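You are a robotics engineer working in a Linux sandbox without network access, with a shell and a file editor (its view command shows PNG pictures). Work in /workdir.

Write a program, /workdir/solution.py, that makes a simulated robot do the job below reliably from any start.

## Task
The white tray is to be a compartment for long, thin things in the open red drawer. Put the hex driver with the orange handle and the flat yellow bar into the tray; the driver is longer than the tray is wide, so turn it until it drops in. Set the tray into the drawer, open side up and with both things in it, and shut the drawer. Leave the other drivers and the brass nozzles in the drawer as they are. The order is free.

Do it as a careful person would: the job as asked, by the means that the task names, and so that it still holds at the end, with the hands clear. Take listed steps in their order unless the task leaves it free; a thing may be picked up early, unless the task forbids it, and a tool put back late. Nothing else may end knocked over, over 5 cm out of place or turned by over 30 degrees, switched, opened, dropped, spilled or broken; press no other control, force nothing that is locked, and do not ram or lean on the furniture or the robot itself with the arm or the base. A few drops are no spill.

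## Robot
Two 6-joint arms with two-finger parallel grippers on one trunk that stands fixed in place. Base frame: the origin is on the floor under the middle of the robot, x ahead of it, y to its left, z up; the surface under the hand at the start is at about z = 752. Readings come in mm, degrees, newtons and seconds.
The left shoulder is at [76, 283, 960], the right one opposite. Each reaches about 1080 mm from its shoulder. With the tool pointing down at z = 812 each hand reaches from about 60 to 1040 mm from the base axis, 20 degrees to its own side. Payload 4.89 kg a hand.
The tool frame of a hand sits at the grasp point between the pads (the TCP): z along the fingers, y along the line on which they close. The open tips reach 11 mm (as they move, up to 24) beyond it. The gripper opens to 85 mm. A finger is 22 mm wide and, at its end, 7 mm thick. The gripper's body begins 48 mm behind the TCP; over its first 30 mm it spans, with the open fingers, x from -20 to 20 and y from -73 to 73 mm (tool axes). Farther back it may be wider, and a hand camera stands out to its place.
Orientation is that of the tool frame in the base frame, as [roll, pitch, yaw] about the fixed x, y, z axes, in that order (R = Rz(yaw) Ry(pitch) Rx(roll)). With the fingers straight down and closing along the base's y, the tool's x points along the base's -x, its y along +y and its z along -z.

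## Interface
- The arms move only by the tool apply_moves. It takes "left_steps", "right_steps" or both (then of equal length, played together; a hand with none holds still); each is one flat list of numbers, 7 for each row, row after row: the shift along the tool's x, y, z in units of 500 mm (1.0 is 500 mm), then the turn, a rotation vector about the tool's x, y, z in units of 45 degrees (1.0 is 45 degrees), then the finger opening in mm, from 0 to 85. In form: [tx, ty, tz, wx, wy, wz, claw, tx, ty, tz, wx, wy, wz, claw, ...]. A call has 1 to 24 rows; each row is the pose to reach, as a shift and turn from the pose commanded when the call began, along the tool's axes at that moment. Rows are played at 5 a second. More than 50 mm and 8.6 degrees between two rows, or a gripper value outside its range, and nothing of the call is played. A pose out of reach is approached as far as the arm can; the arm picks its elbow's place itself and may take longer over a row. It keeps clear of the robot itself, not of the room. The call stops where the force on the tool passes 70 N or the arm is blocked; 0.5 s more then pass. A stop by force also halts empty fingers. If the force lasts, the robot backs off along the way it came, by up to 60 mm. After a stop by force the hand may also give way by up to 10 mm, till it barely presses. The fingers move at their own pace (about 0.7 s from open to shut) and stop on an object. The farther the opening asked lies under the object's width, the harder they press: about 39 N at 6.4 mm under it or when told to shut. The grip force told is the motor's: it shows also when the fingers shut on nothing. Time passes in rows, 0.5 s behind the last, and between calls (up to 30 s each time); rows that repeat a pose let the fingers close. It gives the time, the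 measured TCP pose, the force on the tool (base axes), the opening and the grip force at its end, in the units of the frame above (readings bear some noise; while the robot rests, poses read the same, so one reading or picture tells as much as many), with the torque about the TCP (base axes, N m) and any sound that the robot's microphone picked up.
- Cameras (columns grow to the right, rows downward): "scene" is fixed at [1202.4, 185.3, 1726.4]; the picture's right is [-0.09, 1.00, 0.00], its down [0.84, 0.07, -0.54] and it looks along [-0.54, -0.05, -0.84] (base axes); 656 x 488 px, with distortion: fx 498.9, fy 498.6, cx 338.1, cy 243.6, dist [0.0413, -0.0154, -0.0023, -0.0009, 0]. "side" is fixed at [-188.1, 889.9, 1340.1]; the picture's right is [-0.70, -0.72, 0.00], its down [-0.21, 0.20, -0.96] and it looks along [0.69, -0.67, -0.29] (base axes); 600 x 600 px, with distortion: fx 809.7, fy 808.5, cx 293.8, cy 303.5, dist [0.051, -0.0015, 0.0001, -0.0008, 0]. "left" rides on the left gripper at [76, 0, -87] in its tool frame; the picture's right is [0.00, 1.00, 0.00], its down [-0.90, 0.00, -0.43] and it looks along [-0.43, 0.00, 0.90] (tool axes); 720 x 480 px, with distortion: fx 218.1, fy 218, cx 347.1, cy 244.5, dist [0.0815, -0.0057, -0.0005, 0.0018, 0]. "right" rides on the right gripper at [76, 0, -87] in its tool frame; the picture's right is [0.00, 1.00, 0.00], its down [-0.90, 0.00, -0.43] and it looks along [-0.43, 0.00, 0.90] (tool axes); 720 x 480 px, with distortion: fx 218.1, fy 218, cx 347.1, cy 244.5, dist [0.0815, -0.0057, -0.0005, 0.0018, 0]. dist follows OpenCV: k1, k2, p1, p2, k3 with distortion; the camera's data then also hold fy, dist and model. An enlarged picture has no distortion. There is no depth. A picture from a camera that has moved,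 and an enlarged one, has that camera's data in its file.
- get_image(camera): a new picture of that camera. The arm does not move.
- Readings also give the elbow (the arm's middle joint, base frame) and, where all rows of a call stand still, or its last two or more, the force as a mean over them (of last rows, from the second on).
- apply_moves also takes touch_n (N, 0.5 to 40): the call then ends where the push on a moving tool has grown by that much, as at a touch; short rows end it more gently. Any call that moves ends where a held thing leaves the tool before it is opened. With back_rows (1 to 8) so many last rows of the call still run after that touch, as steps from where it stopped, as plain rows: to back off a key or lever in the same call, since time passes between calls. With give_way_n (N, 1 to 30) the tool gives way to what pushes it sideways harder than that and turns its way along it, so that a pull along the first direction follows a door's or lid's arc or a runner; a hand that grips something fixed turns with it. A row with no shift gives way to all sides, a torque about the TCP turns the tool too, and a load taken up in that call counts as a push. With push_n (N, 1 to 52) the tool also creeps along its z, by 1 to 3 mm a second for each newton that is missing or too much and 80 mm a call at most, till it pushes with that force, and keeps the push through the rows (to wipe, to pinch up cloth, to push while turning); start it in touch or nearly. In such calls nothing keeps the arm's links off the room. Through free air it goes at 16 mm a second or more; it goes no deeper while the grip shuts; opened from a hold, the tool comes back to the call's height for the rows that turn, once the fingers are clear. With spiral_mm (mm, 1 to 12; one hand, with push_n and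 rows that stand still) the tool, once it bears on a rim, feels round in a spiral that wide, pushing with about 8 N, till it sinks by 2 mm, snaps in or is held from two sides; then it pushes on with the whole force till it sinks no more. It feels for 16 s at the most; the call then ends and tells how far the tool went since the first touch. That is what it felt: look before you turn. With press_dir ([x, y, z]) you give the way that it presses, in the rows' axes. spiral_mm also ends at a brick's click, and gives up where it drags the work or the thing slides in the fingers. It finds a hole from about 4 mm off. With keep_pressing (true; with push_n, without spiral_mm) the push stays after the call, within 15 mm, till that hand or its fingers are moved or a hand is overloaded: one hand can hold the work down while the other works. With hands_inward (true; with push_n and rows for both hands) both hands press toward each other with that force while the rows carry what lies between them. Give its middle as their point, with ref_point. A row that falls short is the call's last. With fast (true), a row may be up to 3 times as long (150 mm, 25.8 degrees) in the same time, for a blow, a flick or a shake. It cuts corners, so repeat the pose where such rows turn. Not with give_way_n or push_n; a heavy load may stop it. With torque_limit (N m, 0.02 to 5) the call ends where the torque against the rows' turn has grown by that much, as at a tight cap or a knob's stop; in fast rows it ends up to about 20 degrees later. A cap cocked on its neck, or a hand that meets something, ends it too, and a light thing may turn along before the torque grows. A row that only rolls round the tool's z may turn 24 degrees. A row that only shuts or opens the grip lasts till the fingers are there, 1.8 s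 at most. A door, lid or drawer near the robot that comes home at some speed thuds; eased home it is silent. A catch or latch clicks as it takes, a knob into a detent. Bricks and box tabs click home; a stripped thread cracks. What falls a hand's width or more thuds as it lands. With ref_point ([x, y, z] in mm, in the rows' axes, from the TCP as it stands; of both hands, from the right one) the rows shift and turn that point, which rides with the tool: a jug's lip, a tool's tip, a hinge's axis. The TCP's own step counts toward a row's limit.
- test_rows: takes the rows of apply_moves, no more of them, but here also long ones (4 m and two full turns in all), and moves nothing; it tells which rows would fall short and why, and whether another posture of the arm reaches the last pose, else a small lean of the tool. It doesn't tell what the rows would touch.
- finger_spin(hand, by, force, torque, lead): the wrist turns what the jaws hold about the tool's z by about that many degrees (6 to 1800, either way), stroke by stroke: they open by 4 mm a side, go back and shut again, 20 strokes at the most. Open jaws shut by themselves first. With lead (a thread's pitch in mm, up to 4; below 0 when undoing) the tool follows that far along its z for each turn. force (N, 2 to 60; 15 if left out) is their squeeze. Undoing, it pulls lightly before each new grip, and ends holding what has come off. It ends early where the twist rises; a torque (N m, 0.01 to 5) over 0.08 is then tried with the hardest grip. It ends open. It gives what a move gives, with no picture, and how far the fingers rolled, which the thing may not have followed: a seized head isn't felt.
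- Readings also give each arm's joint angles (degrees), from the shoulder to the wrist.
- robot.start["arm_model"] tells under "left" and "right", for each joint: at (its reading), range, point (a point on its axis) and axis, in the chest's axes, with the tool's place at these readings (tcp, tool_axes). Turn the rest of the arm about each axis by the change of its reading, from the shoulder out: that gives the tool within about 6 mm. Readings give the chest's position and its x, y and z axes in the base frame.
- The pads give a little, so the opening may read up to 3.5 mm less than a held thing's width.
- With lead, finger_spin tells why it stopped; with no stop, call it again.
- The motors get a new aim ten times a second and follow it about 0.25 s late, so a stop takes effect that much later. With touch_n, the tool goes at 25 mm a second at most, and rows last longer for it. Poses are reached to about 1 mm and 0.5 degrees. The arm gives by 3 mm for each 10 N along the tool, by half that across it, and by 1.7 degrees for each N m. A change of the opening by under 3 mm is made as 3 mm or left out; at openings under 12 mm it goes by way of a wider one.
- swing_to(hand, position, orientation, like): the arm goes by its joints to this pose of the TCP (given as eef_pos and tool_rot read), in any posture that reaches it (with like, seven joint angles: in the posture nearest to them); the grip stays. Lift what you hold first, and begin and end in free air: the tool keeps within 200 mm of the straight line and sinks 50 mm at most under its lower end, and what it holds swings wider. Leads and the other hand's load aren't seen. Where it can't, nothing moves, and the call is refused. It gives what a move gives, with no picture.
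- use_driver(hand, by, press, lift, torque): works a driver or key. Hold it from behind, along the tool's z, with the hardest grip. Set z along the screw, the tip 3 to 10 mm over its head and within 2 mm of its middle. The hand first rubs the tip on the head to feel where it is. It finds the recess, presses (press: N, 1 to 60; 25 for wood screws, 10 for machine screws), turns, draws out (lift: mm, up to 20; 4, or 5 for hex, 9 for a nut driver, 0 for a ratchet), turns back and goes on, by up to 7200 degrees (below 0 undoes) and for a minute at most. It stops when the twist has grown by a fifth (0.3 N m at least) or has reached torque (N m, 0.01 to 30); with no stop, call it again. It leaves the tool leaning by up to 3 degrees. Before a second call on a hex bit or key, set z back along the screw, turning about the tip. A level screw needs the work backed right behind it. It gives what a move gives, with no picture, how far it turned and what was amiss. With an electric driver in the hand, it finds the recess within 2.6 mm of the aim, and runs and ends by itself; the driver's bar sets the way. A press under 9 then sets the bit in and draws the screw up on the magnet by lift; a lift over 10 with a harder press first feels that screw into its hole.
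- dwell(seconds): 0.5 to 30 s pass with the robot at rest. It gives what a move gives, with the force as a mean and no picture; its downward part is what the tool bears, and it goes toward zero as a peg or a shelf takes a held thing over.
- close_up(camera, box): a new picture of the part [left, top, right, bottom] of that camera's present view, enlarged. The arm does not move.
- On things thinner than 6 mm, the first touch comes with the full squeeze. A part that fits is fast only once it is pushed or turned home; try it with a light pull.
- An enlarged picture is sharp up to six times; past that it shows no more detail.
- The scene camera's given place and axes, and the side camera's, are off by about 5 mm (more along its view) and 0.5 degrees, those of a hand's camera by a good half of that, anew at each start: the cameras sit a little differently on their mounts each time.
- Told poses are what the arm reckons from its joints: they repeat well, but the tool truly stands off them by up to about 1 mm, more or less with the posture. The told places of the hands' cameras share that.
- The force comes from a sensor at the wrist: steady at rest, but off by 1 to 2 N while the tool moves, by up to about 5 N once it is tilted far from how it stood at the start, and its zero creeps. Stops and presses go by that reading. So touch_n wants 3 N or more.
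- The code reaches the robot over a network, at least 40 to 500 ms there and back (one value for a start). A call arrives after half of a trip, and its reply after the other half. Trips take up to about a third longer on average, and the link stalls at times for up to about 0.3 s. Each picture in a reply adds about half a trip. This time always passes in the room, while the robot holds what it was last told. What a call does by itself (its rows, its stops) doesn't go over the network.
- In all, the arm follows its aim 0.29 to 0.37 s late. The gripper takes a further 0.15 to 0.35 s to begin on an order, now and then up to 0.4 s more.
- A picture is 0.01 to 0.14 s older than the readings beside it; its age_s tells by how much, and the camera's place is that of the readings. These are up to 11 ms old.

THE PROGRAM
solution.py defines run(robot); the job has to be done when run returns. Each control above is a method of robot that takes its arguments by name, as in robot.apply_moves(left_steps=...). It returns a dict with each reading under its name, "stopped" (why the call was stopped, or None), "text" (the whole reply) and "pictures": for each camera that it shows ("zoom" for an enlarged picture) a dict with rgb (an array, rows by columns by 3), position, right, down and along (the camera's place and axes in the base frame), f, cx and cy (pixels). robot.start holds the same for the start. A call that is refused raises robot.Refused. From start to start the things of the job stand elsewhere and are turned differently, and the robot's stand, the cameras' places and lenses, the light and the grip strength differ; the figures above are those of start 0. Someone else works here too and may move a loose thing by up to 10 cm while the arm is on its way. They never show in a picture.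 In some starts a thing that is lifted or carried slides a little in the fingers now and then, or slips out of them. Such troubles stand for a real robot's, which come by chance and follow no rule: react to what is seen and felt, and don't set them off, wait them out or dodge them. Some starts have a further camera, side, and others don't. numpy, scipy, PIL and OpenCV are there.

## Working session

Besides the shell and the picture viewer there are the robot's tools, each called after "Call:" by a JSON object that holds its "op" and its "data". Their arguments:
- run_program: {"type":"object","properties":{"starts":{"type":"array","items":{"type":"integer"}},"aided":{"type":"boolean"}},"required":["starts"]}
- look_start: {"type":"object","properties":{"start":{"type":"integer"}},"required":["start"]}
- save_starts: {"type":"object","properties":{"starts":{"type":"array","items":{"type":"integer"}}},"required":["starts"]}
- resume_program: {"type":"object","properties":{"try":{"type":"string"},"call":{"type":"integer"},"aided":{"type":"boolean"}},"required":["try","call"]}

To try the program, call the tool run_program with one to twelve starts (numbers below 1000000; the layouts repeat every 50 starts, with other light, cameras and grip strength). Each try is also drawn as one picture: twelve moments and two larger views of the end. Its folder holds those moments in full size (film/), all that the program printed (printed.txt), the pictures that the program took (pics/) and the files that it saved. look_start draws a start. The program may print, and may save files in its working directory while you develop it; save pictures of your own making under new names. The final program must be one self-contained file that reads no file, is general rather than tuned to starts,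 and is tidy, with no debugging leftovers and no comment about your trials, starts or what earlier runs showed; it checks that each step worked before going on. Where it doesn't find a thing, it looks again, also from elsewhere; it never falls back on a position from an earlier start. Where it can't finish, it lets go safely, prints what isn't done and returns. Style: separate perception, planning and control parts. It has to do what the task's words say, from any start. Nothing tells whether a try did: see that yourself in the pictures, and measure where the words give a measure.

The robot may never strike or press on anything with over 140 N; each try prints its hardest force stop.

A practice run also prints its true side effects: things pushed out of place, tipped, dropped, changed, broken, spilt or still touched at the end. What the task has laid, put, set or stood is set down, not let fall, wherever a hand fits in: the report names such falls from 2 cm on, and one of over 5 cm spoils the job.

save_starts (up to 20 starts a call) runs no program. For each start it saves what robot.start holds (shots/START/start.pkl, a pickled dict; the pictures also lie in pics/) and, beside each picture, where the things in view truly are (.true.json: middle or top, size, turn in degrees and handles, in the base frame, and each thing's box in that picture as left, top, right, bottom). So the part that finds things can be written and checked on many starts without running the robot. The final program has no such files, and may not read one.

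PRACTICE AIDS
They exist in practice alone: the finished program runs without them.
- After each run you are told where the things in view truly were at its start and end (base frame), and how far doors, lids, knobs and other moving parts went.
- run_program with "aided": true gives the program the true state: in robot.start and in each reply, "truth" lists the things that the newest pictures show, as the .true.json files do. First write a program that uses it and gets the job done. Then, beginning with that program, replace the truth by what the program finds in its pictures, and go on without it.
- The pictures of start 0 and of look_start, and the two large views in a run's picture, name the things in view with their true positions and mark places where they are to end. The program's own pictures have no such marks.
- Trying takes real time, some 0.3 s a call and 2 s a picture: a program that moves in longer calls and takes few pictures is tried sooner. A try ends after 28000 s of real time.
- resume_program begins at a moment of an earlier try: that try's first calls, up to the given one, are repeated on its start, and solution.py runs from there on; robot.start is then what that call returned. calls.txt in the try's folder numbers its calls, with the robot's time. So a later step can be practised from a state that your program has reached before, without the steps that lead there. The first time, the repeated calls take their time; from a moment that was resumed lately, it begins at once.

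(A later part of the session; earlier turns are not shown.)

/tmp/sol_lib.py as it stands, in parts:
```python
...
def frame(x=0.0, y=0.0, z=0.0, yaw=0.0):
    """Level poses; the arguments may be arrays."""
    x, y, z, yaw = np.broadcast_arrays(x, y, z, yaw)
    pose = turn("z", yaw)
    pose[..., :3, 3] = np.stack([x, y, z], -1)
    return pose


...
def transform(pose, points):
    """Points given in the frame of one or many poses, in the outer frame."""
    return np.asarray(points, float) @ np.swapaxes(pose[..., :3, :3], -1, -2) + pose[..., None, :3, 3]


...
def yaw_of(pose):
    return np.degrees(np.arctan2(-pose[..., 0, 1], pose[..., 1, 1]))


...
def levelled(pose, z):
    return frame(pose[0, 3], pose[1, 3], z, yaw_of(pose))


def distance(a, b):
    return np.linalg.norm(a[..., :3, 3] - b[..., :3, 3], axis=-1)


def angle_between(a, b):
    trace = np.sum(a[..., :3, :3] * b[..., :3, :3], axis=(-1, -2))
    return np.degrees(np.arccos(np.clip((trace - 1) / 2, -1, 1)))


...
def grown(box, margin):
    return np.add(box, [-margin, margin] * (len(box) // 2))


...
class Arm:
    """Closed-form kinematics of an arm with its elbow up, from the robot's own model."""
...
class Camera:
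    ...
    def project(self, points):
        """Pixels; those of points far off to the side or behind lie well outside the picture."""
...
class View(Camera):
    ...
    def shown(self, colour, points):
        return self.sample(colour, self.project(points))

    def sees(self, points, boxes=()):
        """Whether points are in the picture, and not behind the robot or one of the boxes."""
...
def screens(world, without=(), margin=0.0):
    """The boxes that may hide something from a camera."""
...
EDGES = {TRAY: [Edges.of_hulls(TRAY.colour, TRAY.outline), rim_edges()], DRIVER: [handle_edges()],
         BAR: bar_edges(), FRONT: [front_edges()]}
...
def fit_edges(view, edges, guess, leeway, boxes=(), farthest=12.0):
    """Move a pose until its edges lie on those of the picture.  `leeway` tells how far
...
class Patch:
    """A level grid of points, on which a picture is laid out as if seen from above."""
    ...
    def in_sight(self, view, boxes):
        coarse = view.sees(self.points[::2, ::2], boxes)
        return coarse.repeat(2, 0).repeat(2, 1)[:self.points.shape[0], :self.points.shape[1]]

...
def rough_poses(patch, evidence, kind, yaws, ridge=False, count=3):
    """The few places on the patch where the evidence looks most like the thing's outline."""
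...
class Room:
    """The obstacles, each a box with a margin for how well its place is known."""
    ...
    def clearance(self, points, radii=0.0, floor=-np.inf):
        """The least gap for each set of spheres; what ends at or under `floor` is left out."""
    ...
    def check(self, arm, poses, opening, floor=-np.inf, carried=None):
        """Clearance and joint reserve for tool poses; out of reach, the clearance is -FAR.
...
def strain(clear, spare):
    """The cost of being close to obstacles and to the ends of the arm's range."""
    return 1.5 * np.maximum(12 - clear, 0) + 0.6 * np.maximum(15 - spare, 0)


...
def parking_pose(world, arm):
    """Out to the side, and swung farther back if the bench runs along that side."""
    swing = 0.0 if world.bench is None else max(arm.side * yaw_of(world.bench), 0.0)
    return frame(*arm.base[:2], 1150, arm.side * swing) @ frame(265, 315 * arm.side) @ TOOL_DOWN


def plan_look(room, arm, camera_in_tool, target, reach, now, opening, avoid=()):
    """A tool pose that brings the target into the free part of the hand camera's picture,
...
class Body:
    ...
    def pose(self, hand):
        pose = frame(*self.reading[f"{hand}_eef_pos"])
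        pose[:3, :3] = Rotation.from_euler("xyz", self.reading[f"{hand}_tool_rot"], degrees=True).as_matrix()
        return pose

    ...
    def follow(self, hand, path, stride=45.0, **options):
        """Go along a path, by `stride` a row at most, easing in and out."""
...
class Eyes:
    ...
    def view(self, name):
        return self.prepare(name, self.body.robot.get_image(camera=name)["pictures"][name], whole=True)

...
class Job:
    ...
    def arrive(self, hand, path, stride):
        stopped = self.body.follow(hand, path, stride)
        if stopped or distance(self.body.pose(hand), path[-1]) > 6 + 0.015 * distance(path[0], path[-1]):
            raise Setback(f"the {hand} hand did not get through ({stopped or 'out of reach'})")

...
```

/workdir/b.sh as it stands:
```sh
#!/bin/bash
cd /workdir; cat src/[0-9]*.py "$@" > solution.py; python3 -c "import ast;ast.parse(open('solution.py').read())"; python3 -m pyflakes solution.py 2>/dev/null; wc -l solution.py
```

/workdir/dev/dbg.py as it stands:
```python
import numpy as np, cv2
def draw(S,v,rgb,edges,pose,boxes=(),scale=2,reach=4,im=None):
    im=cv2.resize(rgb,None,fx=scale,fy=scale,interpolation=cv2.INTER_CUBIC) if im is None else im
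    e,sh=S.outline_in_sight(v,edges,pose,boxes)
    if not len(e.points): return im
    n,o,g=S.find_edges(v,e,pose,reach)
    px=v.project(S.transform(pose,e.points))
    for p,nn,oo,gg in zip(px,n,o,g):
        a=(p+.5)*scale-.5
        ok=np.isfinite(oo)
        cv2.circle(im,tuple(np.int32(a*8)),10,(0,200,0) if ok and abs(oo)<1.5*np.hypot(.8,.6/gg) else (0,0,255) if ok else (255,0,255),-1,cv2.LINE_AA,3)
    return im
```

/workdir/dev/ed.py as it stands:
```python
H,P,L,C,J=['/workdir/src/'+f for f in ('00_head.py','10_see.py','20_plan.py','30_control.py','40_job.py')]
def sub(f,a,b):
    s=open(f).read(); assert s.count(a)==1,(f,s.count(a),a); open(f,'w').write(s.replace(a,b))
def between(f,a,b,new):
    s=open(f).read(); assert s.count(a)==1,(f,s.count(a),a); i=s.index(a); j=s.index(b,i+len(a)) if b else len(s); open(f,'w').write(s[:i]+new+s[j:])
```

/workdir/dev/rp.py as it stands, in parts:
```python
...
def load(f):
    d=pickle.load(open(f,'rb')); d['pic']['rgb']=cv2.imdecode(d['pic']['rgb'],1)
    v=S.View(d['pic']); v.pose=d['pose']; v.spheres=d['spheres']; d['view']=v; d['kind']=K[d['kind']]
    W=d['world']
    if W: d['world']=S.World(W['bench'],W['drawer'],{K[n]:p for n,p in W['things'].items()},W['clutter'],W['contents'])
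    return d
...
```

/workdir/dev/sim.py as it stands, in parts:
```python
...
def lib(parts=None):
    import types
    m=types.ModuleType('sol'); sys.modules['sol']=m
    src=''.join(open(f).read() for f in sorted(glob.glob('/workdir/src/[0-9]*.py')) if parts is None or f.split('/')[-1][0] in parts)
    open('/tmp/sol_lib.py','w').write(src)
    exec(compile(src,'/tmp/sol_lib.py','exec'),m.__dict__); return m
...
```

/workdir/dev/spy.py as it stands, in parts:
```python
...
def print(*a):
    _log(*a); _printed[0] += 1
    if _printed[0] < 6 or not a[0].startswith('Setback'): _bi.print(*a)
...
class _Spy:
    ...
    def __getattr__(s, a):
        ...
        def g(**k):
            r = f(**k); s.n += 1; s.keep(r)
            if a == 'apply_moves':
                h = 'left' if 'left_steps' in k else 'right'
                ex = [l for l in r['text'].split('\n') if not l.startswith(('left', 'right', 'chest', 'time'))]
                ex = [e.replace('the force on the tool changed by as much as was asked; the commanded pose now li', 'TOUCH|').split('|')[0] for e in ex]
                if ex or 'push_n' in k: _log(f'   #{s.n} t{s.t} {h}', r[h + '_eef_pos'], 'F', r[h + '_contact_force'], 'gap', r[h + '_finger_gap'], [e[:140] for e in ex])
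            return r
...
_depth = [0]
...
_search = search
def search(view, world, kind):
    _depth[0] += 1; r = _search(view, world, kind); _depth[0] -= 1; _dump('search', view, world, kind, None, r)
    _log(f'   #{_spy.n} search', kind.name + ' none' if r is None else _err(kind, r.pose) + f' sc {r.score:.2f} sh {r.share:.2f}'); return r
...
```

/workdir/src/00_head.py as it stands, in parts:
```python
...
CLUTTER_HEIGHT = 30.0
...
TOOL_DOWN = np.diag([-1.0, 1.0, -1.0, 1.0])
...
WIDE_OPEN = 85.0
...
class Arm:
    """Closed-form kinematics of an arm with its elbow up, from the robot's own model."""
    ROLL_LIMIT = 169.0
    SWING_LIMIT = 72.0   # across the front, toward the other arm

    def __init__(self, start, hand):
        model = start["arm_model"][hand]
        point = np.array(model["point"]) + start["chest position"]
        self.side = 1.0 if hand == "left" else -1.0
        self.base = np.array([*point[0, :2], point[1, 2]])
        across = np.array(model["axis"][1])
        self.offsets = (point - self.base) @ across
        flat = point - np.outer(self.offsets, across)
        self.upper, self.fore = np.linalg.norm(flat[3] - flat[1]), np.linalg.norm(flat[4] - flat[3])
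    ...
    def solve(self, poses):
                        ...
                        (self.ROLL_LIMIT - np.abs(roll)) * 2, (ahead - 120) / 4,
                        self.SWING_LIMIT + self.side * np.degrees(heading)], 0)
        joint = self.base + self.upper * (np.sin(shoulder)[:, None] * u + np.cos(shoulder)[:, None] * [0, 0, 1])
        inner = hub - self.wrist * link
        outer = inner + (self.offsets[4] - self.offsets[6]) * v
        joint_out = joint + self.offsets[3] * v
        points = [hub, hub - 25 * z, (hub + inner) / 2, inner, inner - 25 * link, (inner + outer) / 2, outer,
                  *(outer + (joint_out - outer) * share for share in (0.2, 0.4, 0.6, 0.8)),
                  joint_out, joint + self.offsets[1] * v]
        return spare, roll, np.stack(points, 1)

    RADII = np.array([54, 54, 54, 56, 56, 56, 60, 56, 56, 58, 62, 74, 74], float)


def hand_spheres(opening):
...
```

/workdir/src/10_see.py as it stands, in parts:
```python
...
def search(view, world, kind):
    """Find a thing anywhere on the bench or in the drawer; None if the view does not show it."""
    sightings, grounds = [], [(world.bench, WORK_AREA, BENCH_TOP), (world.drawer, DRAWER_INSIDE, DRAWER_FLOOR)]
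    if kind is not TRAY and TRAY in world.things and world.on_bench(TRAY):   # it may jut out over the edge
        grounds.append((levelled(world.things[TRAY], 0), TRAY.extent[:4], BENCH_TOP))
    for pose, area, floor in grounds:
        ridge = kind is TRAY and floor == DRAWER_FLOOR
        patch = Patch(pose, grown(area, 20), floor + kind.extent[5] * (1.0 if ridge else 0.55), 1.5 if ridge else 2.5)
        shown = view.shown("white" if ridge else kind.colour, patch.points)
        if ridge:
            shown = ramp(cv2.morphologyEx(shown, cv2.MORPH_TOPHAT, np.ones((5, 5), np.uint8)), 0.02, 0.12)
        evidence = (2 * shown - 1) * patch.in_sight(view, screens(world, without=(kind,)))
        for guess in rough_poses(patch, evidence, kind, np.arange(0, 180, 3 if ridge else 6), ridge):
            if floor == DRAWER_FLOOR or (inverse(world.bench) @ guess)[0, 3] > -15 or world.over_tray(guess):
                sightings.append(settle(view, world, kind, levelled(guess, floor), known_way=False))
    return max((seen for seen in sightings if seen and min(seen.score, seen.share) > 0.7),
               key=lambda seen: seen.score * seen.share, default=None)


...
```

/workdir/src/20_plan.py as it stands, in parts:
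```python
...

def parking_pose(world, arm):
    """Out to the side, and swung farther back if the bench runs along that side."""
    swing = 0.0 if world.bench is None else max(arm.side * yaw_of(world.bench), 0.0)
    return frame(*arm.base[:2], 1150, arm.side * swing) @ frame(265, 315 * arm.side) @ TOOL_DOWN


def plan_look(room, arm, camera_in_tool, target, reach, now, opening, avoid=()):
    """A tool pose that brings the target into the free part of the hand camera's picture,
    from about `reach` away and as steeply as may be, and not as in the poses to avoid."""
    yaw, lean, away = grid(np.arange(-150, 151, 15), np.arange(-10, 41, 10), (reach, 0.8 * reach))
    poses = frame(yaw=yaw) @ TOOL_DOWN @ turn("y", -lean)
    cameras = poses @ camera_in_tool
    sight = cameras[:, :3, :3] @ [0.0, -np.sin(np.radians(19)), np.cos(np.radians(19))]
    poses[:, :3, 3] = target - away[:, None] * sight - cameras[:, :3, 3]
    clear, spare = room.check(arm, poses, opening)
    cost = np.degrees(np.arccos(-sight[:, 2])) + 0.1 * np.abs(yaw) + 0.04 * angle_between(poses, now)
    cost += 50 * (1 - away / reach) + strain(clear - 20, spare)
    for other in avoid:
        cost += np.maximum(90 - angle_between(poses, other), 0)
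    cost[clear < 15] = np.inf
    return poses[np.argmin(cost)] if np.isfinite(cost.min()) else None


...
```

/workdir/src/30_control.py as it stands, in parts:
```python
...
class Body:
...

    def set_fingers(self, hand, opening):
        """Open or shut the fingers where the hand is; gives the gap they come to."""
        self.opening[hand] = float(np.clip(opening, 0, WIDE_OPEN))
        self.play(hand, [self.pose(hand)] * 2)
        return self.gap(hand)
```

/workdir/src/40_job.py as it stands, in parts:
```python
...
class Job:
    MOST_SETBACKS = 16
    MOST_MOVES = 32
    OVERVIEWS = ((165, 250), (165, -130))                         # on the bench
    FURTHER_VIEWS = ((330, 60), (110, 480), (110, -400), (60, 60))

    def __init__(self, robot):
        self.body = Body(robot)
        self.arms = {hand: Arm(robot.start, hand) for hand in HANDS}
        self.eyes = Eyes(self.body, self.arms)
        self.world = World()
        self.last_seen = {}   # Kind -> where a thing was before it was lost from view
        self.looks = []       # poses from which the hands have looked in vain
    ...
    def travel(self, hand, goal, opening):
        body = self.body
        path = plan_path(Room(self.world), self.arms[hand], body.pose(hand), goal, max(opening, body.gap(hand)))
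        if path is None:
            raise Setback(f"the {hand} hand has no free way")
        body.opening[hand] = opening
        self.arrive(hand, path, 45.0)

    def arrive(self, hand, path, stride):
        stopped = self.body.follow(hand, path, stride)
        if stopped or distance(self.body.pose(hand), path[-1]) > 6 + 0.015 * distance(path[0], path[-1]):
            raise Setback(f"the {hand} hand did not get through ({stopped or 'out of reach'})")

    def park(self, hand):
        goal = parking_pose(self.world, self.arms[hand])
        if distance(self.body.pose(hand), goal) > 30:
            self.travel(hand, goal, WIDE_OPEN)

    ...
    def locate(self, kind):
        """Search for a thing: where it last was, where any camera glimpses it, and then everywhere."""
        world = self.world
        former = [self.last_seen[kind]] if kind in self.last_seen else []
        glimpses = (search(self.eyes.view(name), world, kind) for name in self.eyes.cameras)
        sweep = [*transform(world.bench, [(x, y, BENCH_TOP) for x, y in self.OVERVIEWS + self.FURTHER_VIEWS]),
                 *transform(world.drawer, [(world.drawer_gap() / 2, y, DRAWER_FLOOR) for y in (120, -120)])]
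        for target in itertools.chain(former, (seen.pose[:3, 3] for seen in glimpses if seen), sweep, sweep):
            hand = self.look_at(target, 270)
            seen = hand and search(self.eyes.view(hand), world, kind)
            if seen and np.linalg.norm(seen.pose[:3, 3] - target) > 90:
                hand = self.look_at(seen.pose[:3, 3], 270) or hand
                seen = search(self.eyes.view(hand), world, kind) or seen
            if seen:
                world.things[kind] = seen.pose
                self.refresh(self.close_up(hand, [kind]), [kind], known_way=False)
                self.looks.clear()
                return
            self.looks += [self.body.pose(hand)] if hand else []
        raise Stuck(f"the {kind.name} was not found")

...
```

View /workdir/runs/026_start43/film.png

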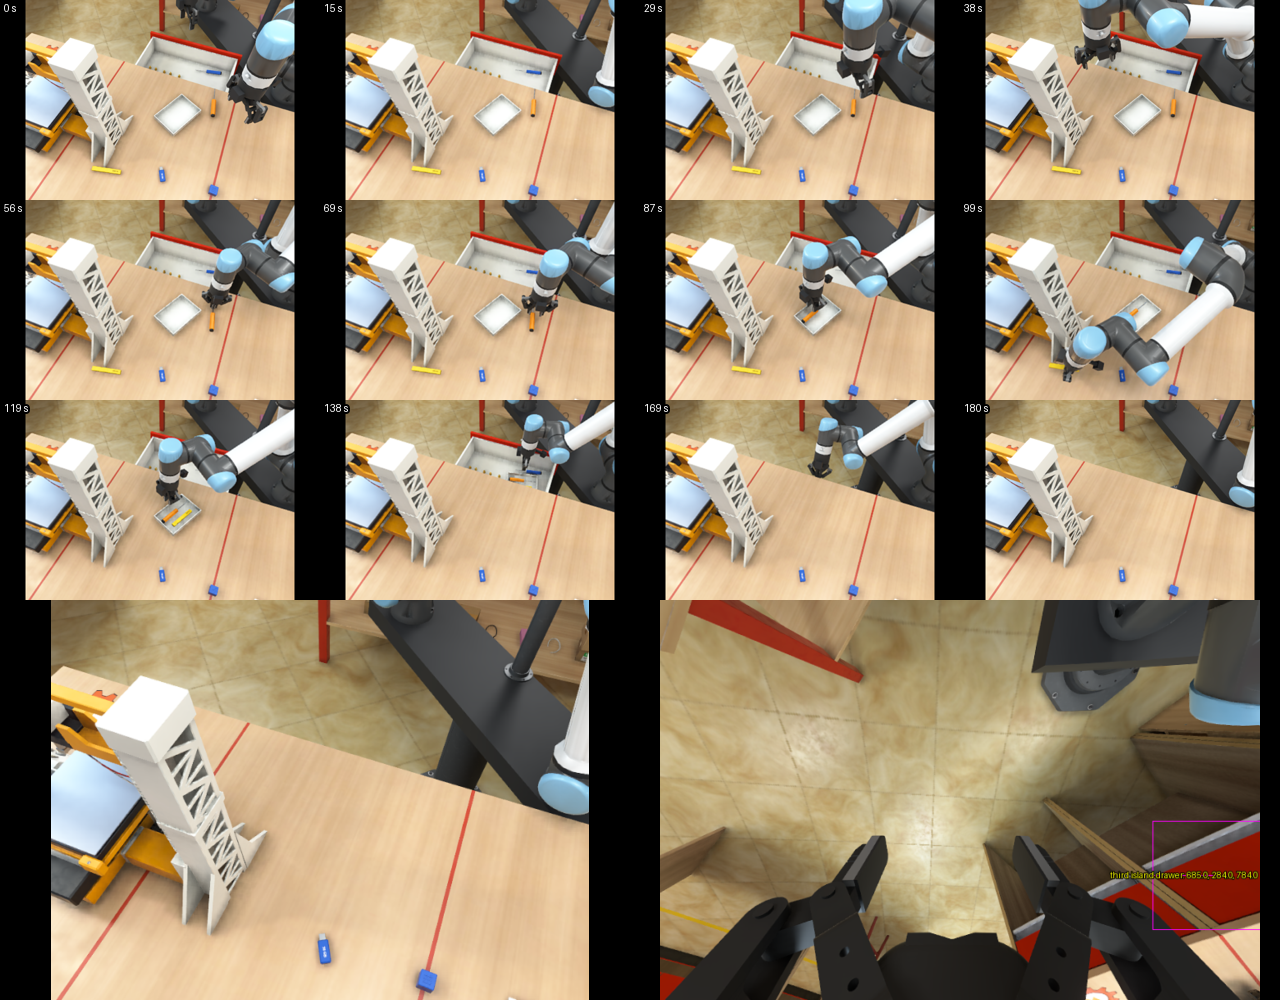

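View /workdir/runs/026_start93/film.png

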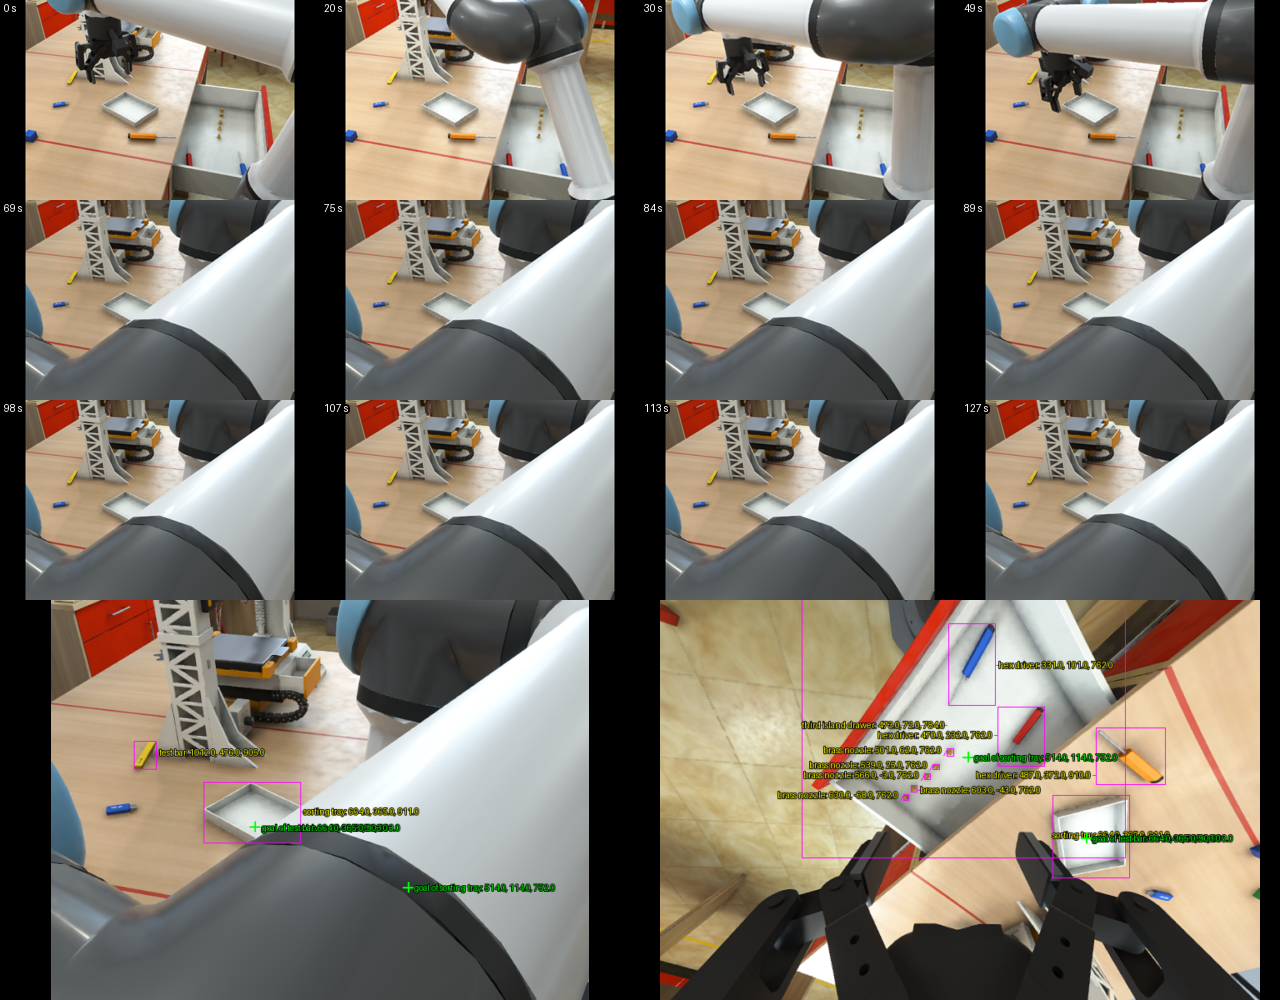

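```bash
cd /workdir/dev; export PYTHONPATH=.:$PYTHONPATH; cat rp.py; cat /tmp/fz_a.txt | cut -c1-200; ls ../runs/026_start43/film ../runs/026_start43/pics | head -60; python - <<'E'
from sim import *
S=lib(); np.set_printoptions(suppress=True,precision=1)
st=pickle.load(open('/workdir/shots/43/start.pkl','rb'))
for h in S.HANDS:
    a=S.Arm(st,h); print(a.base,a.offsets,a.upper,a.fore,a.wrist,a.tool)
E
```

```text
import pickle, glob, sys, cv2, numpy as np
from sim import lib
from dbg import draw
from util import tile
S=lib('0123')
np.set_printoptions(suppress=True,precision=1,linewidth=200)
K={k.name:k for k in (S.TRAY,S.DRIVER,S.BAR)}
def load(f):
    d=pickle.load(open(f,'rb')); d['pic']['rgb']=cv2.imdecode(d['pic']['rgb'],1)
    v=S.View(d['pic']); v.pose=d['pose']; v.spheres=d['spheres']; d['view']=v; d['kind']=K[d['kind']]
    W=d['world']
    if W: d['world']=S.World(W['bench'],W['drawer'],{K[n]:p for n,p in W['things'].items()},W['clutter'],W['contents'])
    return d
def tool_of(d):
    T=np.eye(4); T[:3,1]=d['view'].pose[:3,0]
    sp=np.array([c for c,r in d['spheres']]); n=len(sp)//2; sp=sp[:n] if np.linalg.norm(sp[0]-d['view'].position)<np.linalg.norm(sp[n]-d['view'].position) else sp[n:]
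    m=(len(S.hand_spheres(np.array(20.))[1])-8)//2; y=sp[0]-sp[m]; T[:3,1]=y/np.linalg.norm(y); return T
def err(d,pose):
    k=d['kind']; c=S.transform(pose,[(0,0,k.extent[5]/2)])[0]
    if k.name not in d['truth']: return None
    x=min(d['truth'][k.name],key=lambda x:np.linalg.norm(c-x['centre']))
    return np.r_[(c-x['centre'])@pose[:3,:3],S.wrap(S.yaw_of(pose)-x['yaw'],360 if k is S.DRIVER else 180),S.tilt_of(pose),x['tilt']]
def loadw(f):
    W=pickle.load(open(f,'rb'))
    return S.World(W['bench'],W['drawer'],{K[n]:p for n,p in W['things'].items()},W['clutter'],W['contents'])
def arms_of(s):
    st=pickle.load(open(f'/workdir/shots/{s%50}/start.pkl','rb')); return {h:S.Arm(st,h) for h in S.HANDS}
20007 bench [572. 172.] driver [ 73. 171.] -115 bar [ 610. -111.] -69 tray [216. -16.] 154 load  FAILED cpu 52
   left driver tilt 0 skew 0 cant 0 at [-24.   0.] open 37 bal 1 cost 0 -> tray [232. -10.]
   FAIL no move
20010 bench [572. 172.] driver [ 73. 198.] -29 bar [ 553. -128.] 159 tray [187.  73.] 165 load  FAILED cpu 21
   left driver tilt 0 skew 0 cant 0 at [-24.   0.] open 37 bal 1 cost 0 -> tray [203.  81.]
   FAIL no move
20012 bench [572. 172.] driver [ 92. 246.] -50 bar [590. -60.] 89 tray [202.  74.] 180 load  OK cpu 10
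   left bar tilt 36 skew 24 cant -8 at [-5. -2.] open 52 bal 0 cost 80
   Setback: the bar cannot be taken as planned.
   left bar tilt 46 skew 24 cant -7 at [-6. -2.] open 56 bal 0 cost 81 -> bench [360.  20.]
   left driver tilt 0 skew 0 cant 0 at [-24.   0.] open 37 bal 1 cost 0 -> tray [189.  62.]
   left bar tilt 0 skew 0 cant 0 at [0. 0.] open 34 bal 1 cost 0 -> tray [219.  92.]
   left tray tilt 0 skew 0 cant 0 at [ 0. 58.] open 21 bal 1 cost 10 -> drawer [-121.  103.]
20018 bench [572. 172.] driver [ 76. 246.] -158 bar [ 572. -160.] -72 tray [193.  34.] -64 load  FAILED cpu 34
   left driver tilt 0 skew 0 cant 0 at [-24.   0.] open 37 bal 1 cost 0 -> tray [210.  28.]
   FAIL no move
20024 bench [572. 172.] driver [134. 228.] -54 bar [584. -88.] -91 tray [206. 150.] 104 load  FAILED cpu 45
   left driver tilt 0 skew 0 cant 0 at [-24.   0.] open 37 bal 1 cost 0 -> tray [220. 141.]
   FAIL no move
20034 bench [572. 172.] driver [124. 222.] -126 bar [510. -17.] 92 tray [146.  73.] -58 load  OK cpu 9
   left driver tilt 0 skew 0 cant 0 at [-24.   0.] open 37 bal 1 cost 0 -> tray [163.  69.]
   left bar tilt 24 skew 12 cant 0 at [-3. -1.] open 40 bal 1 cost 35
   Setback: the bar cannot be taken as planned.
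   left bar tilt 12 skew 24 cant 0 at [-2. -1.] open 46 bal 1 cost 39 -> tray [121.  77.]
   left tray tilt 0 skew 0 cant 0 at [ 0. 58.] open 21 bal 1 cost 10 -> drawer [-131.  127.]
20036 bench [572. 172.] driver [ 81. 202.] -83 bar [ 575. -100.] 96 tray [222.  52.] -114 load  FAILED cpu 60
   left driver tilt 0 skew 0 cant 0 at [-24.   0.] open 37 bal 1 cost 0 -> tray [229.  36.]
   FAIL no move
20038 bench [572. 172.] driver [ 52. 169.] -80 bar [ 575. -182.] 79 tray [208.  62.] -37 load  FAILED cpu 2
   left driver tilt 0 skew 0 cant 0 at [-24.   0.] open 37 bal 1 cost 0 -> tray [192.  59.]
   FAIL no move
../runs/026_start43/film:
00_0s.png
01_15s.png
02_29s.png
03_38s.png
04_56s.png
05_69s.png
06_87s.png
07_99s.png
08_119s.png
09_138s.png
10_169s.png
11_180s.png

../runs/026_start43/pics:
000_left.json
000_left.png
000_right.json
000_right.png
000_scene.json
000_scene.png
000_side.json
000_side.png
002_scene.json
002_scene.png
003_right.json
003_right.png
004_left.json
004_left.png
005_side.json
005_side.png
007_right.json
007_right.png
011_scene.json
011_scene.png
012_right.json
012_right.png
013_left.json
013_left.png
014_side.json
014_side.png
018_left.json
018_left.png
020_left.json
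020_left.png
021_zoom.json
021_zoom.png
023_zoom.json
023_zoom.png
026_left.json
026_left.png
027_scene.json
027_scene.png
029_left.json
029_left.png
030_zoom.json
030_zoom.png
034_zoom.json
034_zoom.png
044_left.json
[ 60.  420.1 960. ] [   0.  -138.  -138.    -7.    -7.  -134.  -133.9] 425.0175825301605 392.0183413979279 100.07748000000005 242.0835100000001
[  60.  -419.9  960. ] [  0. 138. 138.   7.   7. 134. 134.] 424.9647080307036 391.99909232854554 100.03379999999996 242.07698
```

View /workdir/runs/026_start43/film/01_15s.png

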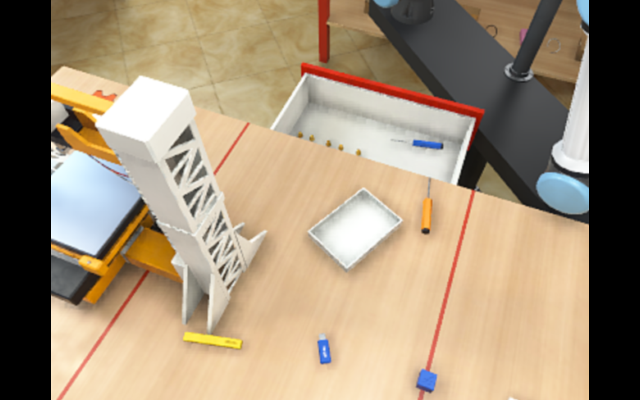

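```bash
cd /workdir/dev; export PYTHONPATH=.:$PYTHONPATH; cat dbg.py | head -40; cat > t48.py <<'E'
from rp import *
for f in sorted(glob.glob('/workdir/runs/026_start93/d*search_bar.pkl'))[:8]:
    d=load(f); v=d['view']; w=d['world']; kind=S.BAR
    T=S.frame(1012,476,900,148)
    patch=S.Patch(w.bench,S.grown(S.WORK_AREA,20),905.5,2.5)
    ev=(2*v.shown('yellow',patch.points)-1)*patch.in_sight(v,S.screens(w,without=(kind,)))
    g=S.rough_poses(patch,ev,kind,np.arange(0,180,6))
    print(f[-26:],v.position,'sees',v.sees(S.transform(T,kind.outline),S.screens(w)).mean(),'px',v.project(T[:3,3]),[(p[:2,3],S.yaw_of(p).round()) for p in g])
    for p in g:
        if S.distance(p,T)<90:
            for e in S.EDGES[kind]:
                s=S.fit_edges(v,e,S.levelled(p,900),(15,15,0,0,0,10),S.screens(w)); print('    ',s.pose[:2,3],s.score,s.share,s.spread)
E
python t48.py; ls ../runs/026_start93/pics | head -30
```

```text
import numpy as np, cv2
def draw(S,v,rgb,edges,pose,boxes=(),scale=2,reach=4,im=None):
    im=cv2.resize(rgb,None,fx=scale,fy=scale,interpolation=cv2.INTER_CUBIC) if im is None else im
    e,sh=S.outline_in_sight(v,edges,pose,boxes)
    if not len(e.points): return im
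    n,o,g=S.find_edges(v,e,pose,reach)
    px=v.project(S.transform(pose,e.points))
    for p,nn,oo,gg in zip(px,n,o,g):
        a=(p+.5)*scale-.5
        ok=np.isfinite(oo)
        cv2.circle(im,tuple(np.int32(a*8)),10,(0,200,0) if ok and abs(oo)<1.5*np.hypot(.8,.6/gg) else (0,0,255) if ok else (255,0,255),-1,cv2.LINE_AA,3)
    return im
93/d007_005_search_bar.pkl [ 538.7  464.9 1298.8] sees 0.0 px [352.1 399.3] [(array([500.6, 392.9]), np.float64(57.0)), (array([699. , 799.2]), np.float64(51.0)), (array([683.1, 779.8]), np.float64(51.0))]
93/d009_008_search_bar.pkl [ 779.8  221.9 1298.3] sees 0.0 px [231.3 312.9] [(array([679.2, 440.4]), np.float64(-159.0)), (array([585.4, 329.1]), np.float64(111.0)), (array([647.2, 302.6]), np.float64(-159.0))]
93/d010_009_search_bar.pkl [ -89.8  672.3 1483.2] sees 0.625 px [109.5 199.7] [(array([1032.8,  464.7]), np.float64(153.0)), (array([1009.8,  477.1]), np.float64(153.0)), (array([652.6, 417.5]), np.float64(-159.0))]
     [1039.8  458.3] 1.0 0.5434782608695652 1.5026133359756377
     [1029.6  461.8] 0.9090909090909091 0.5978260869565217 1.9638386262057148
     [1038.2  457. ] 0.9347826086956522 0.5 1.6609604061747862
     [1039.4  458.6] 1.0 0.5543478260869565 1.4960641642282975
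     [1029.   462.2] 0.9107142857142857 0.6086956521739131 1.879102785635051
     [1009.9  474.6] 0.6029411764705882 0.7391304347826086 4.105491903675774
93/d011_010_search_bar.pkl [ 249.4 -735.  1237.1] sees 0.0 px [873.2 479.2] [(array([873.1, -15.9]), np.float64(45.0)), (array([853.6, -35.3]), np.float64(45.0)), (array([906.7,  14.1]), np.float64(-141.0))]
93/d012_011_search_bar.pkl [ 779.7  222.  1298.3] sees 0.0 px [231.4 313. ] [(array([679.2, 440.4]), np.float64(-159.0)), (array([585.4, 329.1]), np.float64(111.0)), (array([647.2, 302.6]), np.float64(-159.0))]
93/d013_012_search_bar.pkl [ 350.9 -616.9 1251.4] sees 0.0 px [528.  246.7] [(array([700.9, 850.5]), np.float64(69.0)), (array([693.8, 825.8]), np.float64(69.0)), (array([708. , 875.2]), np.float64(75.0))]
93/d015_013_search_bar.pkl [ 532.4  464.3 1168.4] sees 0.0 px [355.5 483.2] [(array([699. , 799.2]), np.float64(57.0)), (array([713.2, 820.4]), np.float64(57.0)), (array([500.6, 392.9]), np.float64(57.0))]
93/d017_014_search_bar.pkl [ 780.1  215.7 1169.6] sees 0.0 px [185.1 369.1] [(array([583.6, 330.9]), np.float64(111.0)), (array([710.9, 327.2]), np.float64(-159.0)), (array([682.6, 316.7]), np.float64(-159.0))]
000_left.json
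000_left.png
000_right.json
000_right.png
000_scene.json
000_scene.png
000_side.json
000_side.png
004_left.json
004_left.png
007_left.json
007_left.png
008_zoom.json
008_zoom.png
009_zoom.json
009_zoom.png
012_left.json
012_left.png
013_scene.json
013_scene.png
014_right.json
014_right.png
015_left.json
015_left.png
016_side.json
016_side.png
019_left.json
019_left.png
021_left.json
021_left.png
```

```bash
cd /workdir/dev; export PYTHONPATH=.:$PYTHONPATH; pkill -f fuzz.py; grep -c FAILED /tmp/fz_a.txt; grep -A6 '^3000\|^300[0-9]' /tmp/fz_a.txt | cut -c1-170 | head -60
cat > /tmp/e2.py <<'E'
from ed import *
sub(H,"""                  joint_out, joint + self.offsets[1] * v]""","""                  joint_out, joint + self.offsets[1] * v, self.base + 1.2 * self.offsets[1] * v]""")
sub(H,"""    RADII = np.array([54, 54, 54, 56, 56, 56, 60, 56, 56, 58, 62, 74, 74], float)

""","")
sub(H,"""    SWING_LIMIT = 72.0   # across the front, toward the other arm
""","""    SWING_LIMIT = 72.0   # across the front, toward the other arm
    RADII = np.array([54, 54, 54, 56, 56, 56, 60, 56, 56, 58, 62, 74, 74, 66], float)   # from wrist to shoulder
""")
sub(H,"""        return spare, roll, np.stack(points, 1)

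""","""        return spare, roll, np.stack(points, 1)

""")
between(L,"def parking_pose(world, arm):","def plan_look(",'''def parking_pose(room, arm):
    """Out to the side, and swung farther back if there is little room there."""
    poses = frame(*arm.base[:2], 1150, arm.side * np.arange(0, 41, 10)) @ frame(265, 315 * arm.side) @ TOOL_DOWN
    return poses[np.argmax(np.minimum(room.check(arm, poses, WIDE_OPEN)[0], 25))]


''')
sub(J,"parking_pose(self.world, self.arms[hand])","parking_pose(Room(self.world), self.arms[hand])")
sub(L,"""    cost += 50 * (1 - away / reach) + strain(clear - 20, spare)
""","""    cost += 50 * (1 - away / reach) + strain(clear - 20, spare)
    rays = target - (away[:, None] * np.linspace(0.15, 0.85, 12))[..., None] * sight[:, None]
    cost += 40 * (room.clearance(rays, floor=target[2] + CLUTTER_HEIGHT) < 10)
""")
sub(L,"""    from about `reach` away and as steeply as may be, and not as in the poses to avoid.\"\"\"""","""    from about `reach` away, unhidden and as steeply as may be, and not as in the poses to avoid.\"\"\"""")
sub(P,'''def search(view, world, kind):
    """Find a thing anywhere on the bench or in the drawer; None if the view does not show it."""''','''def search(view, world, kind, share=0.7):
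    """Find a thing anywhere on the bench or in the drawer; None if the view does not show that share of it."""''')
sub(P,"if seen and min(seen.score, seen.share) > 0.7),","if seen and seen.score > 0.7 and seen.share > share),")
sub(J,"search(self.eyes.view(name), world, kind) for name","search(self.eyes.view(name), world, kind, share=0.35) for name")
sub(J,"FURTHER_VIEWS = ((330, 60), (110, 480), (110, -400), (60, 60))","FURTHER_VIEWS = ((330, 60), (540, -20), (110, 480), (110, -400), (60, 60), (480, 330))")
s=open('spy.py').read().replace("def search(view, world, kind):\n    _depth[0] += 1; r = _search(view, world, kind);","def search(view, world, kind, **k):\n    _depth[0] += 1; r = _search(view, world, kind, **k);").replace("('left', 'right', 'chest', 'time')","('left', 'right', 'chest', 'time', 'hardest press', 'stops so far')")
open('spy.py','w').write(s)
E
python /tmp/e2.py; sed -n '/^class Arm/,/^def hand_sph/p' ../src/00_head.py | tail -12; python fuzz.py -v 43 0 14
```

```text
8
                        self.SWING_LIMIT + self.side * np.degrees(heading)], 0)
        joint = self.base + self.upper * (np.sin(shoulder)[:, None] * u + np.cos(shoulder)[:, None] * [0, 0, 1])
        inner = hub - self.wrist * link
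        outer = inner + (self.offsets[4] - self.offsets[6]) * v
        joint_out = joint + self.offsets[3] * v
        points = [hub, hub - 25 * z, (hub + inner) / 2, inner, inner - 25 * link, (inner + outer) / 2, outer,
                  *(outer + (joint_out - outer) * share for share in (0.2, 0.4, 0.6, 0.8)),
                  joint_out, joint + self.offsets[1] * v, self.base + 1.2 * self.offsets[1] * v]
        return spare, roll, np.stack(points, 1)


def hand_spheres(opening):
43 bench [572. 172.] driver [ 81. 202.] -124 bar [526. -96.] 148 tray [202.  71.] -161 load  OK cpu 8
   left driver tilt 0 skew 0 cant 0 at [-24.   0.] open 37 bal 1 cost 0 -> tray [195.  56.]
   left bar tilt 24 skew 0 cant 0 at [10.  0.] open 25 bal 1 cost 43 -> tray [215.  94.]
   left tray tilt 0 skew 0 cant 0 at [ 0. 58.] open 21 bal 1 cost 7 -> drawer [-121.  103.]
0 bench [676.  17.] driver [344. 104.] 95 bar [72. 71.] 90 tray [183. 170.] -91 load  OK cpu 7
   left driver tilt 45 skew 24 cant 0 at [-30.  -3.] open 62 bal 1 cost 54 -> tray [199. 169.]
   left bar tilt 0 skew 0 cant 0 at [0. 0.] open 34 bal 1 cost 0 -> tray [156. 172.]
   left tray tilt 0 skew 0 cant 0 at [  0. -58.] open 21 bal 1 cost 18 -> drawer [-126.  127.]
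14 bench [676. -33.] driver [ 95. 266.] 9 bar [349.  75.] 107 tray [195.  57.] 53 load  OK cpu 10
   left driver tilt 12 skew 0 cant 0 at [-22.   0.] open 37 bal 1 cost 6 -> tray [181.  69.]
   left tray tilt 0 skew 0 cant 0 at [ 0. 58.] open 21 bal 1 cost 8 -> bench [160.  70.]
   left bar tilt 45 skew 12 cant 0 at [ 8. -1.] open 43 bal 1 cost 51 -> tray [179.  55.]
   left tray tilt 0 skew 0 cant 0 at [ 0. 58.] open 21 bal 1 cost 6 -> drawer [-126.  127.]
ok 3 of 3 cpu 8.5 moves [0 0 0 2 1]
```

```bash
cd /workdir/dev; export PYTHONPATH=.:$PYTHONPATH
cat > /tmp/e3.py <<'E'
from ed import *
sub(J,"""        body.opening[hand] = opening
        self.arrive(hand, path, 45.0)
""","""        body.opening[hand] = opening
        try:
            self.arrive(hand, path, 45.0)
        except Setback:
            body.back_off(hand, path)
            raise
""")
sub(C,"""    def set_fingers(self""","""    def back_off(self, hand, path):
        \"\"\"Retrace the last stretch of a path on which the hand has been stopped.\"\"\"
        now = self.pose(hand)
        reached = np.argmin(distance(path, now) + angle_between(path, now))
        self.follow(hand, np.concatenate([[now], path[reached::-1][:10]]), 15.0)

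    def set_fingers(self""")
E
python /tmp/e3.py; cd ..; ./b.sh dev/spy.py; cd dev; nohup python fuzz.py 30000:30060 > /tmp/fz_a.txt 2>&1 &
```

```text
2105 solution.py
```

Call:
{"op": "run_program", "data": {"starts": [93,143,193], "aided": true}}

```text
start 93: the program ran to its end; ended at 180 s after 81 calls; force stops 0; side effects: none; picture: runs/027_start93/film.png
truly, at the start (base frame, mm): hex driver middle [487.0, 372.0, 910.0], turned -124.0 degrees; white sorting tray top [664.0, 365.0, 903.0], turned -161.0 degrees; test bar middle [1012.0, 476.0, 905.0], turned 148.0 degrees; sorting tray middle [664.0, 365.0, 911.0], turned -161.0 degrees; inside of the third island drawer top [514.0, 114.0, 752.0], turned -45.0 degrees; third island drawer middle [473.0, 72.0, 784.0], slid to 300.0 (shut 0.0, open 312.0); printed cube middle [685.0, 698.0, 914.0], turned 45.0 degrees; brass nozzle middle [539.0, 25.0, 762.0], turned -31.0 degrees; brass nozzle middle [501.0, 62.0, 762.0], turned -52.0 degrees; brass nozzle middle [566.0, -3.0, 762.0], turned -39.0 degrees; brass nozzle middle [603.0, -43.0, 762.0], turned -59.0 degrees; memory stick middle [827.0, 573.0, 905.0], turned 75.0 degrees; brass nozzle middle [630.0, -68.0, 762.0], turned -32.0 degrees; printed cube middle [692.0, 790.0, 914.0], turned 70.0 degrees
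truly, at the end (base frame, mm): hex driver middle [615.0, 359.0, 765.0], turned 147.0 degrees; test bar middle [637.0, 395.0, 760.0], turned 146.0 degrees; sorting tray middle [625.0, 372.0, 763.0], turned 147.0 degrees; third island drawer middle [685.0, 284.0, 784.0], slid to -0.0 (shut 0.0, open 312.0); glue stick middle [311.0, 877.0, 948.0], turned 45.0 degrees; gear board middle [543.0, 854.0, 913.0], turned 135.0 degrees; test dowel middle [453.0, 1018.0, 985.0], turned 45.0 degrees; second island drawer middle [272.0, 698.0, 784.0], slid to 0.0 (shut 0.0, open 312.0); printed cube middle [685.0, 698.0, 914.0], turned 45.0 degrees; bored gear middle [593.0, 974.0, 904.0], turned 55.0 degrees; printed cube middle [692.0, 790.0, 914.0], turned 70.0 degrees; bored gear middle [656.0, 896.0, 904.0], turned 45.0 degrees
truly, parts that move: third island drawer slides from 0 (shut) to 312 (open) mm: 300 at the start, -0 to 300 on the way, -0 at the end; white printer model dial turns from 0 (shut) to 60 (open) degrees: -0 at the start, -0 to -0 on the way, -0 at the end; white printer gantry slides from -100 (shut) to 10 (open) mm: -0 at the start, -0 to -0 on the way, -0 at the end; white printer bed carriage slides from -50 (shut) to 30 (open) mm: -0 at the start, -0 to -0 on the way, -0 at the end; third pull-out board slides from 0 (shut) to 300 (open) mm: 0 at the start, 0 to 0 on the way, 0 at the end; second island drawer slides from 0 (shut) to 312 (open) mm: 0 at the start, 0 to 0 on the way, 0 at the end
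Setback: the left hand did not get through (stopped in row 4 (left hand): the held thing left the tool; the commanded pose is now the measured one).
Done: both things lie in the tray, the tray is in the drawer, and the drawer is shut.
calls 81 time 180.1 cpu 25

start 143: the program ran to its end; ended at 136 s after 66 calls; force stops 0; side effects: none; picture: runs/027_start143/film.png
truly, at the start (base frame, mm): hex driver middle [487.0, 372.0, 910.0], turned -124.0 degrees; white sorting tray top [664.0, 365.0, 903.0], turned -161.0 degrees; test bar middle [1012.0, 476.0, 905.0], turned 148.0 degrees; sorting tray middle [664.0, 365.0, 911.0], turned -161.0 degrees; inside of the third island drawer top [514.0, 114.0, 752.0], turned -45.0 degrees; third island drawer middle [473.0, 72.0, 784.0], slid to 300.0 (shut 0.0, open 312.0); printed cube middle [685.0, 698.0, 914.0], turned 45.0 degrees; brass nozzle middle [539.0, 25.0, 762.0], turned -31.0 degrees; brass nozzle middle [501.0, 62.0, 762.0], turned -52.0 degrees; brass nozzle middle [566.0, -3.0, 762.0], turned -39.0 degrees; gear board middle [543.0, 854.0, 913.0], turned 135.0 degrees; brass nozzle middle [603.0, -43.0, 762.0], turned -59.0 degrees; glue stick middle [311.0, 877.0, 948.0], turned 45.0 degrees; brass nozzle middle [630.0, -68.0, 762.0], turned -32.0 degrees; hex driver middle [331.0, 101.0, 762.0], turned -33.0 degrees
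truly, at the end (base frame, mm): hex driver middle [609.0, 355.0, 765.0], turned 147.0 degrees; test bar middle [630.0, 391.0, 760.0], turned 147.0 degrees; sorting tray middle [619.0, 368.0, 763.0], turned 147.0 degrees; third island drawer middle [685.0, 284.0, 784.0], slid to -0.0 (shut 0.0, open 312.0); glue stick middle [311.0, 877.0, 948.0], turned 45.0 degrees; gear board middle [543.0, 854.0, 913.0], turned 135.0 degrees; test dowel middle [453.0, 1018.0, 985.0], turned 45.0 degrees; second island drawer middle [272.0, 698.0, 784.0], slid to 0.0 (shut 0.0, open 312.0); bored gear middle [593.0, 974.0, 904.0], turned 55.0 degrees; bored gear middle [656.0, 896.0, 904.0], turned 45.0 degrees
truly, parts that move: third island drawer slides from 0 (shut) to 312 (open) mm: 300 at the start, -0 to 300 on the way, -0 at the end; second island drawer slides from 0 (shut) to 312 (open) mm: 0 at the start, 0 to 0 on the way, 0 at the end; white printer model dial turns from 0 (shut) to 60 (open) degrees: -0 at the start, -0 to -0 on the way, -0 at the end; white printer gantry slides from -100 (shut) to 10 (open) mm: -0 at the start, -0 to -0 on the way, -0 at the end; white printer print head slides from -90 (shut) to 90 (open) mm: 0 at the start, 0 to 0 on the way, 0 at the end; white printer bed carriage slides from -50 (shut) to 30 (open) mm: -0 at the start, -0 to -0 on the way, -0 at the end; third pull-out board slides from 0 (shut) to 300 (open) mm: 0 at the start, 0 to 0 on the way, 0 at the end
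Done: both things lie in the tray, the tray is in the drawer, and the drawer is shut.
calls 66 time 136.3 cpu 23

start 193: the program ran to its end; ended at 167 s after 75 calls; force stops 0; side effects: none; picture: runs/027_start193/film.png
truly, at the start (base frame, mm): hex driver middle [487.0, 372.0, 910.0], turned -124.0 degrees; white sorting tray top [664.0, 365.0, 903.0], turned -161.0 degrees; test bar middle [1012.0, 476.0, 905.0], turned 148.0 degrees; sorting tray middle [664.0, 365.0, 911.0], turned -161.0 degrees; inside of the third island drawer top [514.0, 114.0, 752.0], turned -45.0 degrees; third island drawer middle [473.0, 72.0, 784.0], slid to 300.0 (shut 0.0, open 312.0); printed cube middle [685.0, 698.0, 914.0], turned 45.0 degrees; second island drawer middle [272.0, 698.0, 784.0], slid to 0.0 (shut 0.0, open 312.0); glue stick middle [311.0, 877.0, 948.0], turned 45.0 degrees; gear board middle [543.0, 854.0, 913.0], turned 135.0 degrees; printed cube middle [692.0, 790.0, 914.0], turned 70.0 degrees; hex driver middle [470.0, 232.0, 762.0], turned -32.0 degrees
truly, at the end (base frame, mm): hex driver middle [607.0, 397.0, 765.0], turned 146.0 degrees; test bar middle [582.0, 362.0, 760.0], turned 147.0 degrees; sorting tray middle [600.0, 381.0, 763.0], turned 147.0 degrees; third island drawer middle [685.0, 284.0, 784.0], slid to -0.0 (shut 0.0, open 312.0); glue stick middle [311.0, 877.0, 948.0], turned 45.0 degrees; gear board middle [543.0, 854.0, 913.0], turned 135.0 degrees; test dowel middle [453.0, 1018.0, 985.0], turned 45.0 degrees; second island drawer middle [272.0, 698.0, 784.0], slid to 0.0 (shut 0.0, open 312.0); printed cube middle [685.0, 698.0, 914.0], turned 45.0 degrees; bored gear middle [593.0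, 974.0, 904.0], turned 55.0 degrees; printed cube middle [692.0, 790.0, 914.0], turned 70.0 degrees; bored gear middle [656.0, 896.0, 904.0], turned 45.0 degrees
truly, parts that move: third island drawer slides from 0 (shut) to 312 (open) mm: 300 at the start, -0 to 300 on the way, -0 at the end; second island drawer slides from 0 (shut) to 312 (open) mm: 0 at the start, 0 to 0 on the way, 0 at the end; white printer model dial turns from 0 (shut) to 60 (open) degrees: -0 at the start, -0 to -0 on the way, -0 at the end; white printer gantry slides from -100 (shut) to 10 (open) mm: -0 at the start, -0 to -0 on the way, -0 at the end; white printer print head slides from -90 (shut) to 90 (open) mm: 0 at the start, 0 to 0 on the way, 0 at the end; white printer bed carriage slides from -50 (shut) to 30 (open) mm: -0 at the start, -0 to -0 on the way, -0 at the end; third pull-out board slides from 0 (shut) to 300 (open) mm: 0 at the start, 0 to 0 on the way, 0 at the end; second pull-out board slides from 0 (shut) to 300 (open) mm: 0 at the start, 0 to 0 on the way, 0 at the end
Setback: the fingers missed the driver.
Done: both things lie in the tray, the tray is in the drawer, and the drawer is shut.
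calls 75 time 167.1 cpu 24
```

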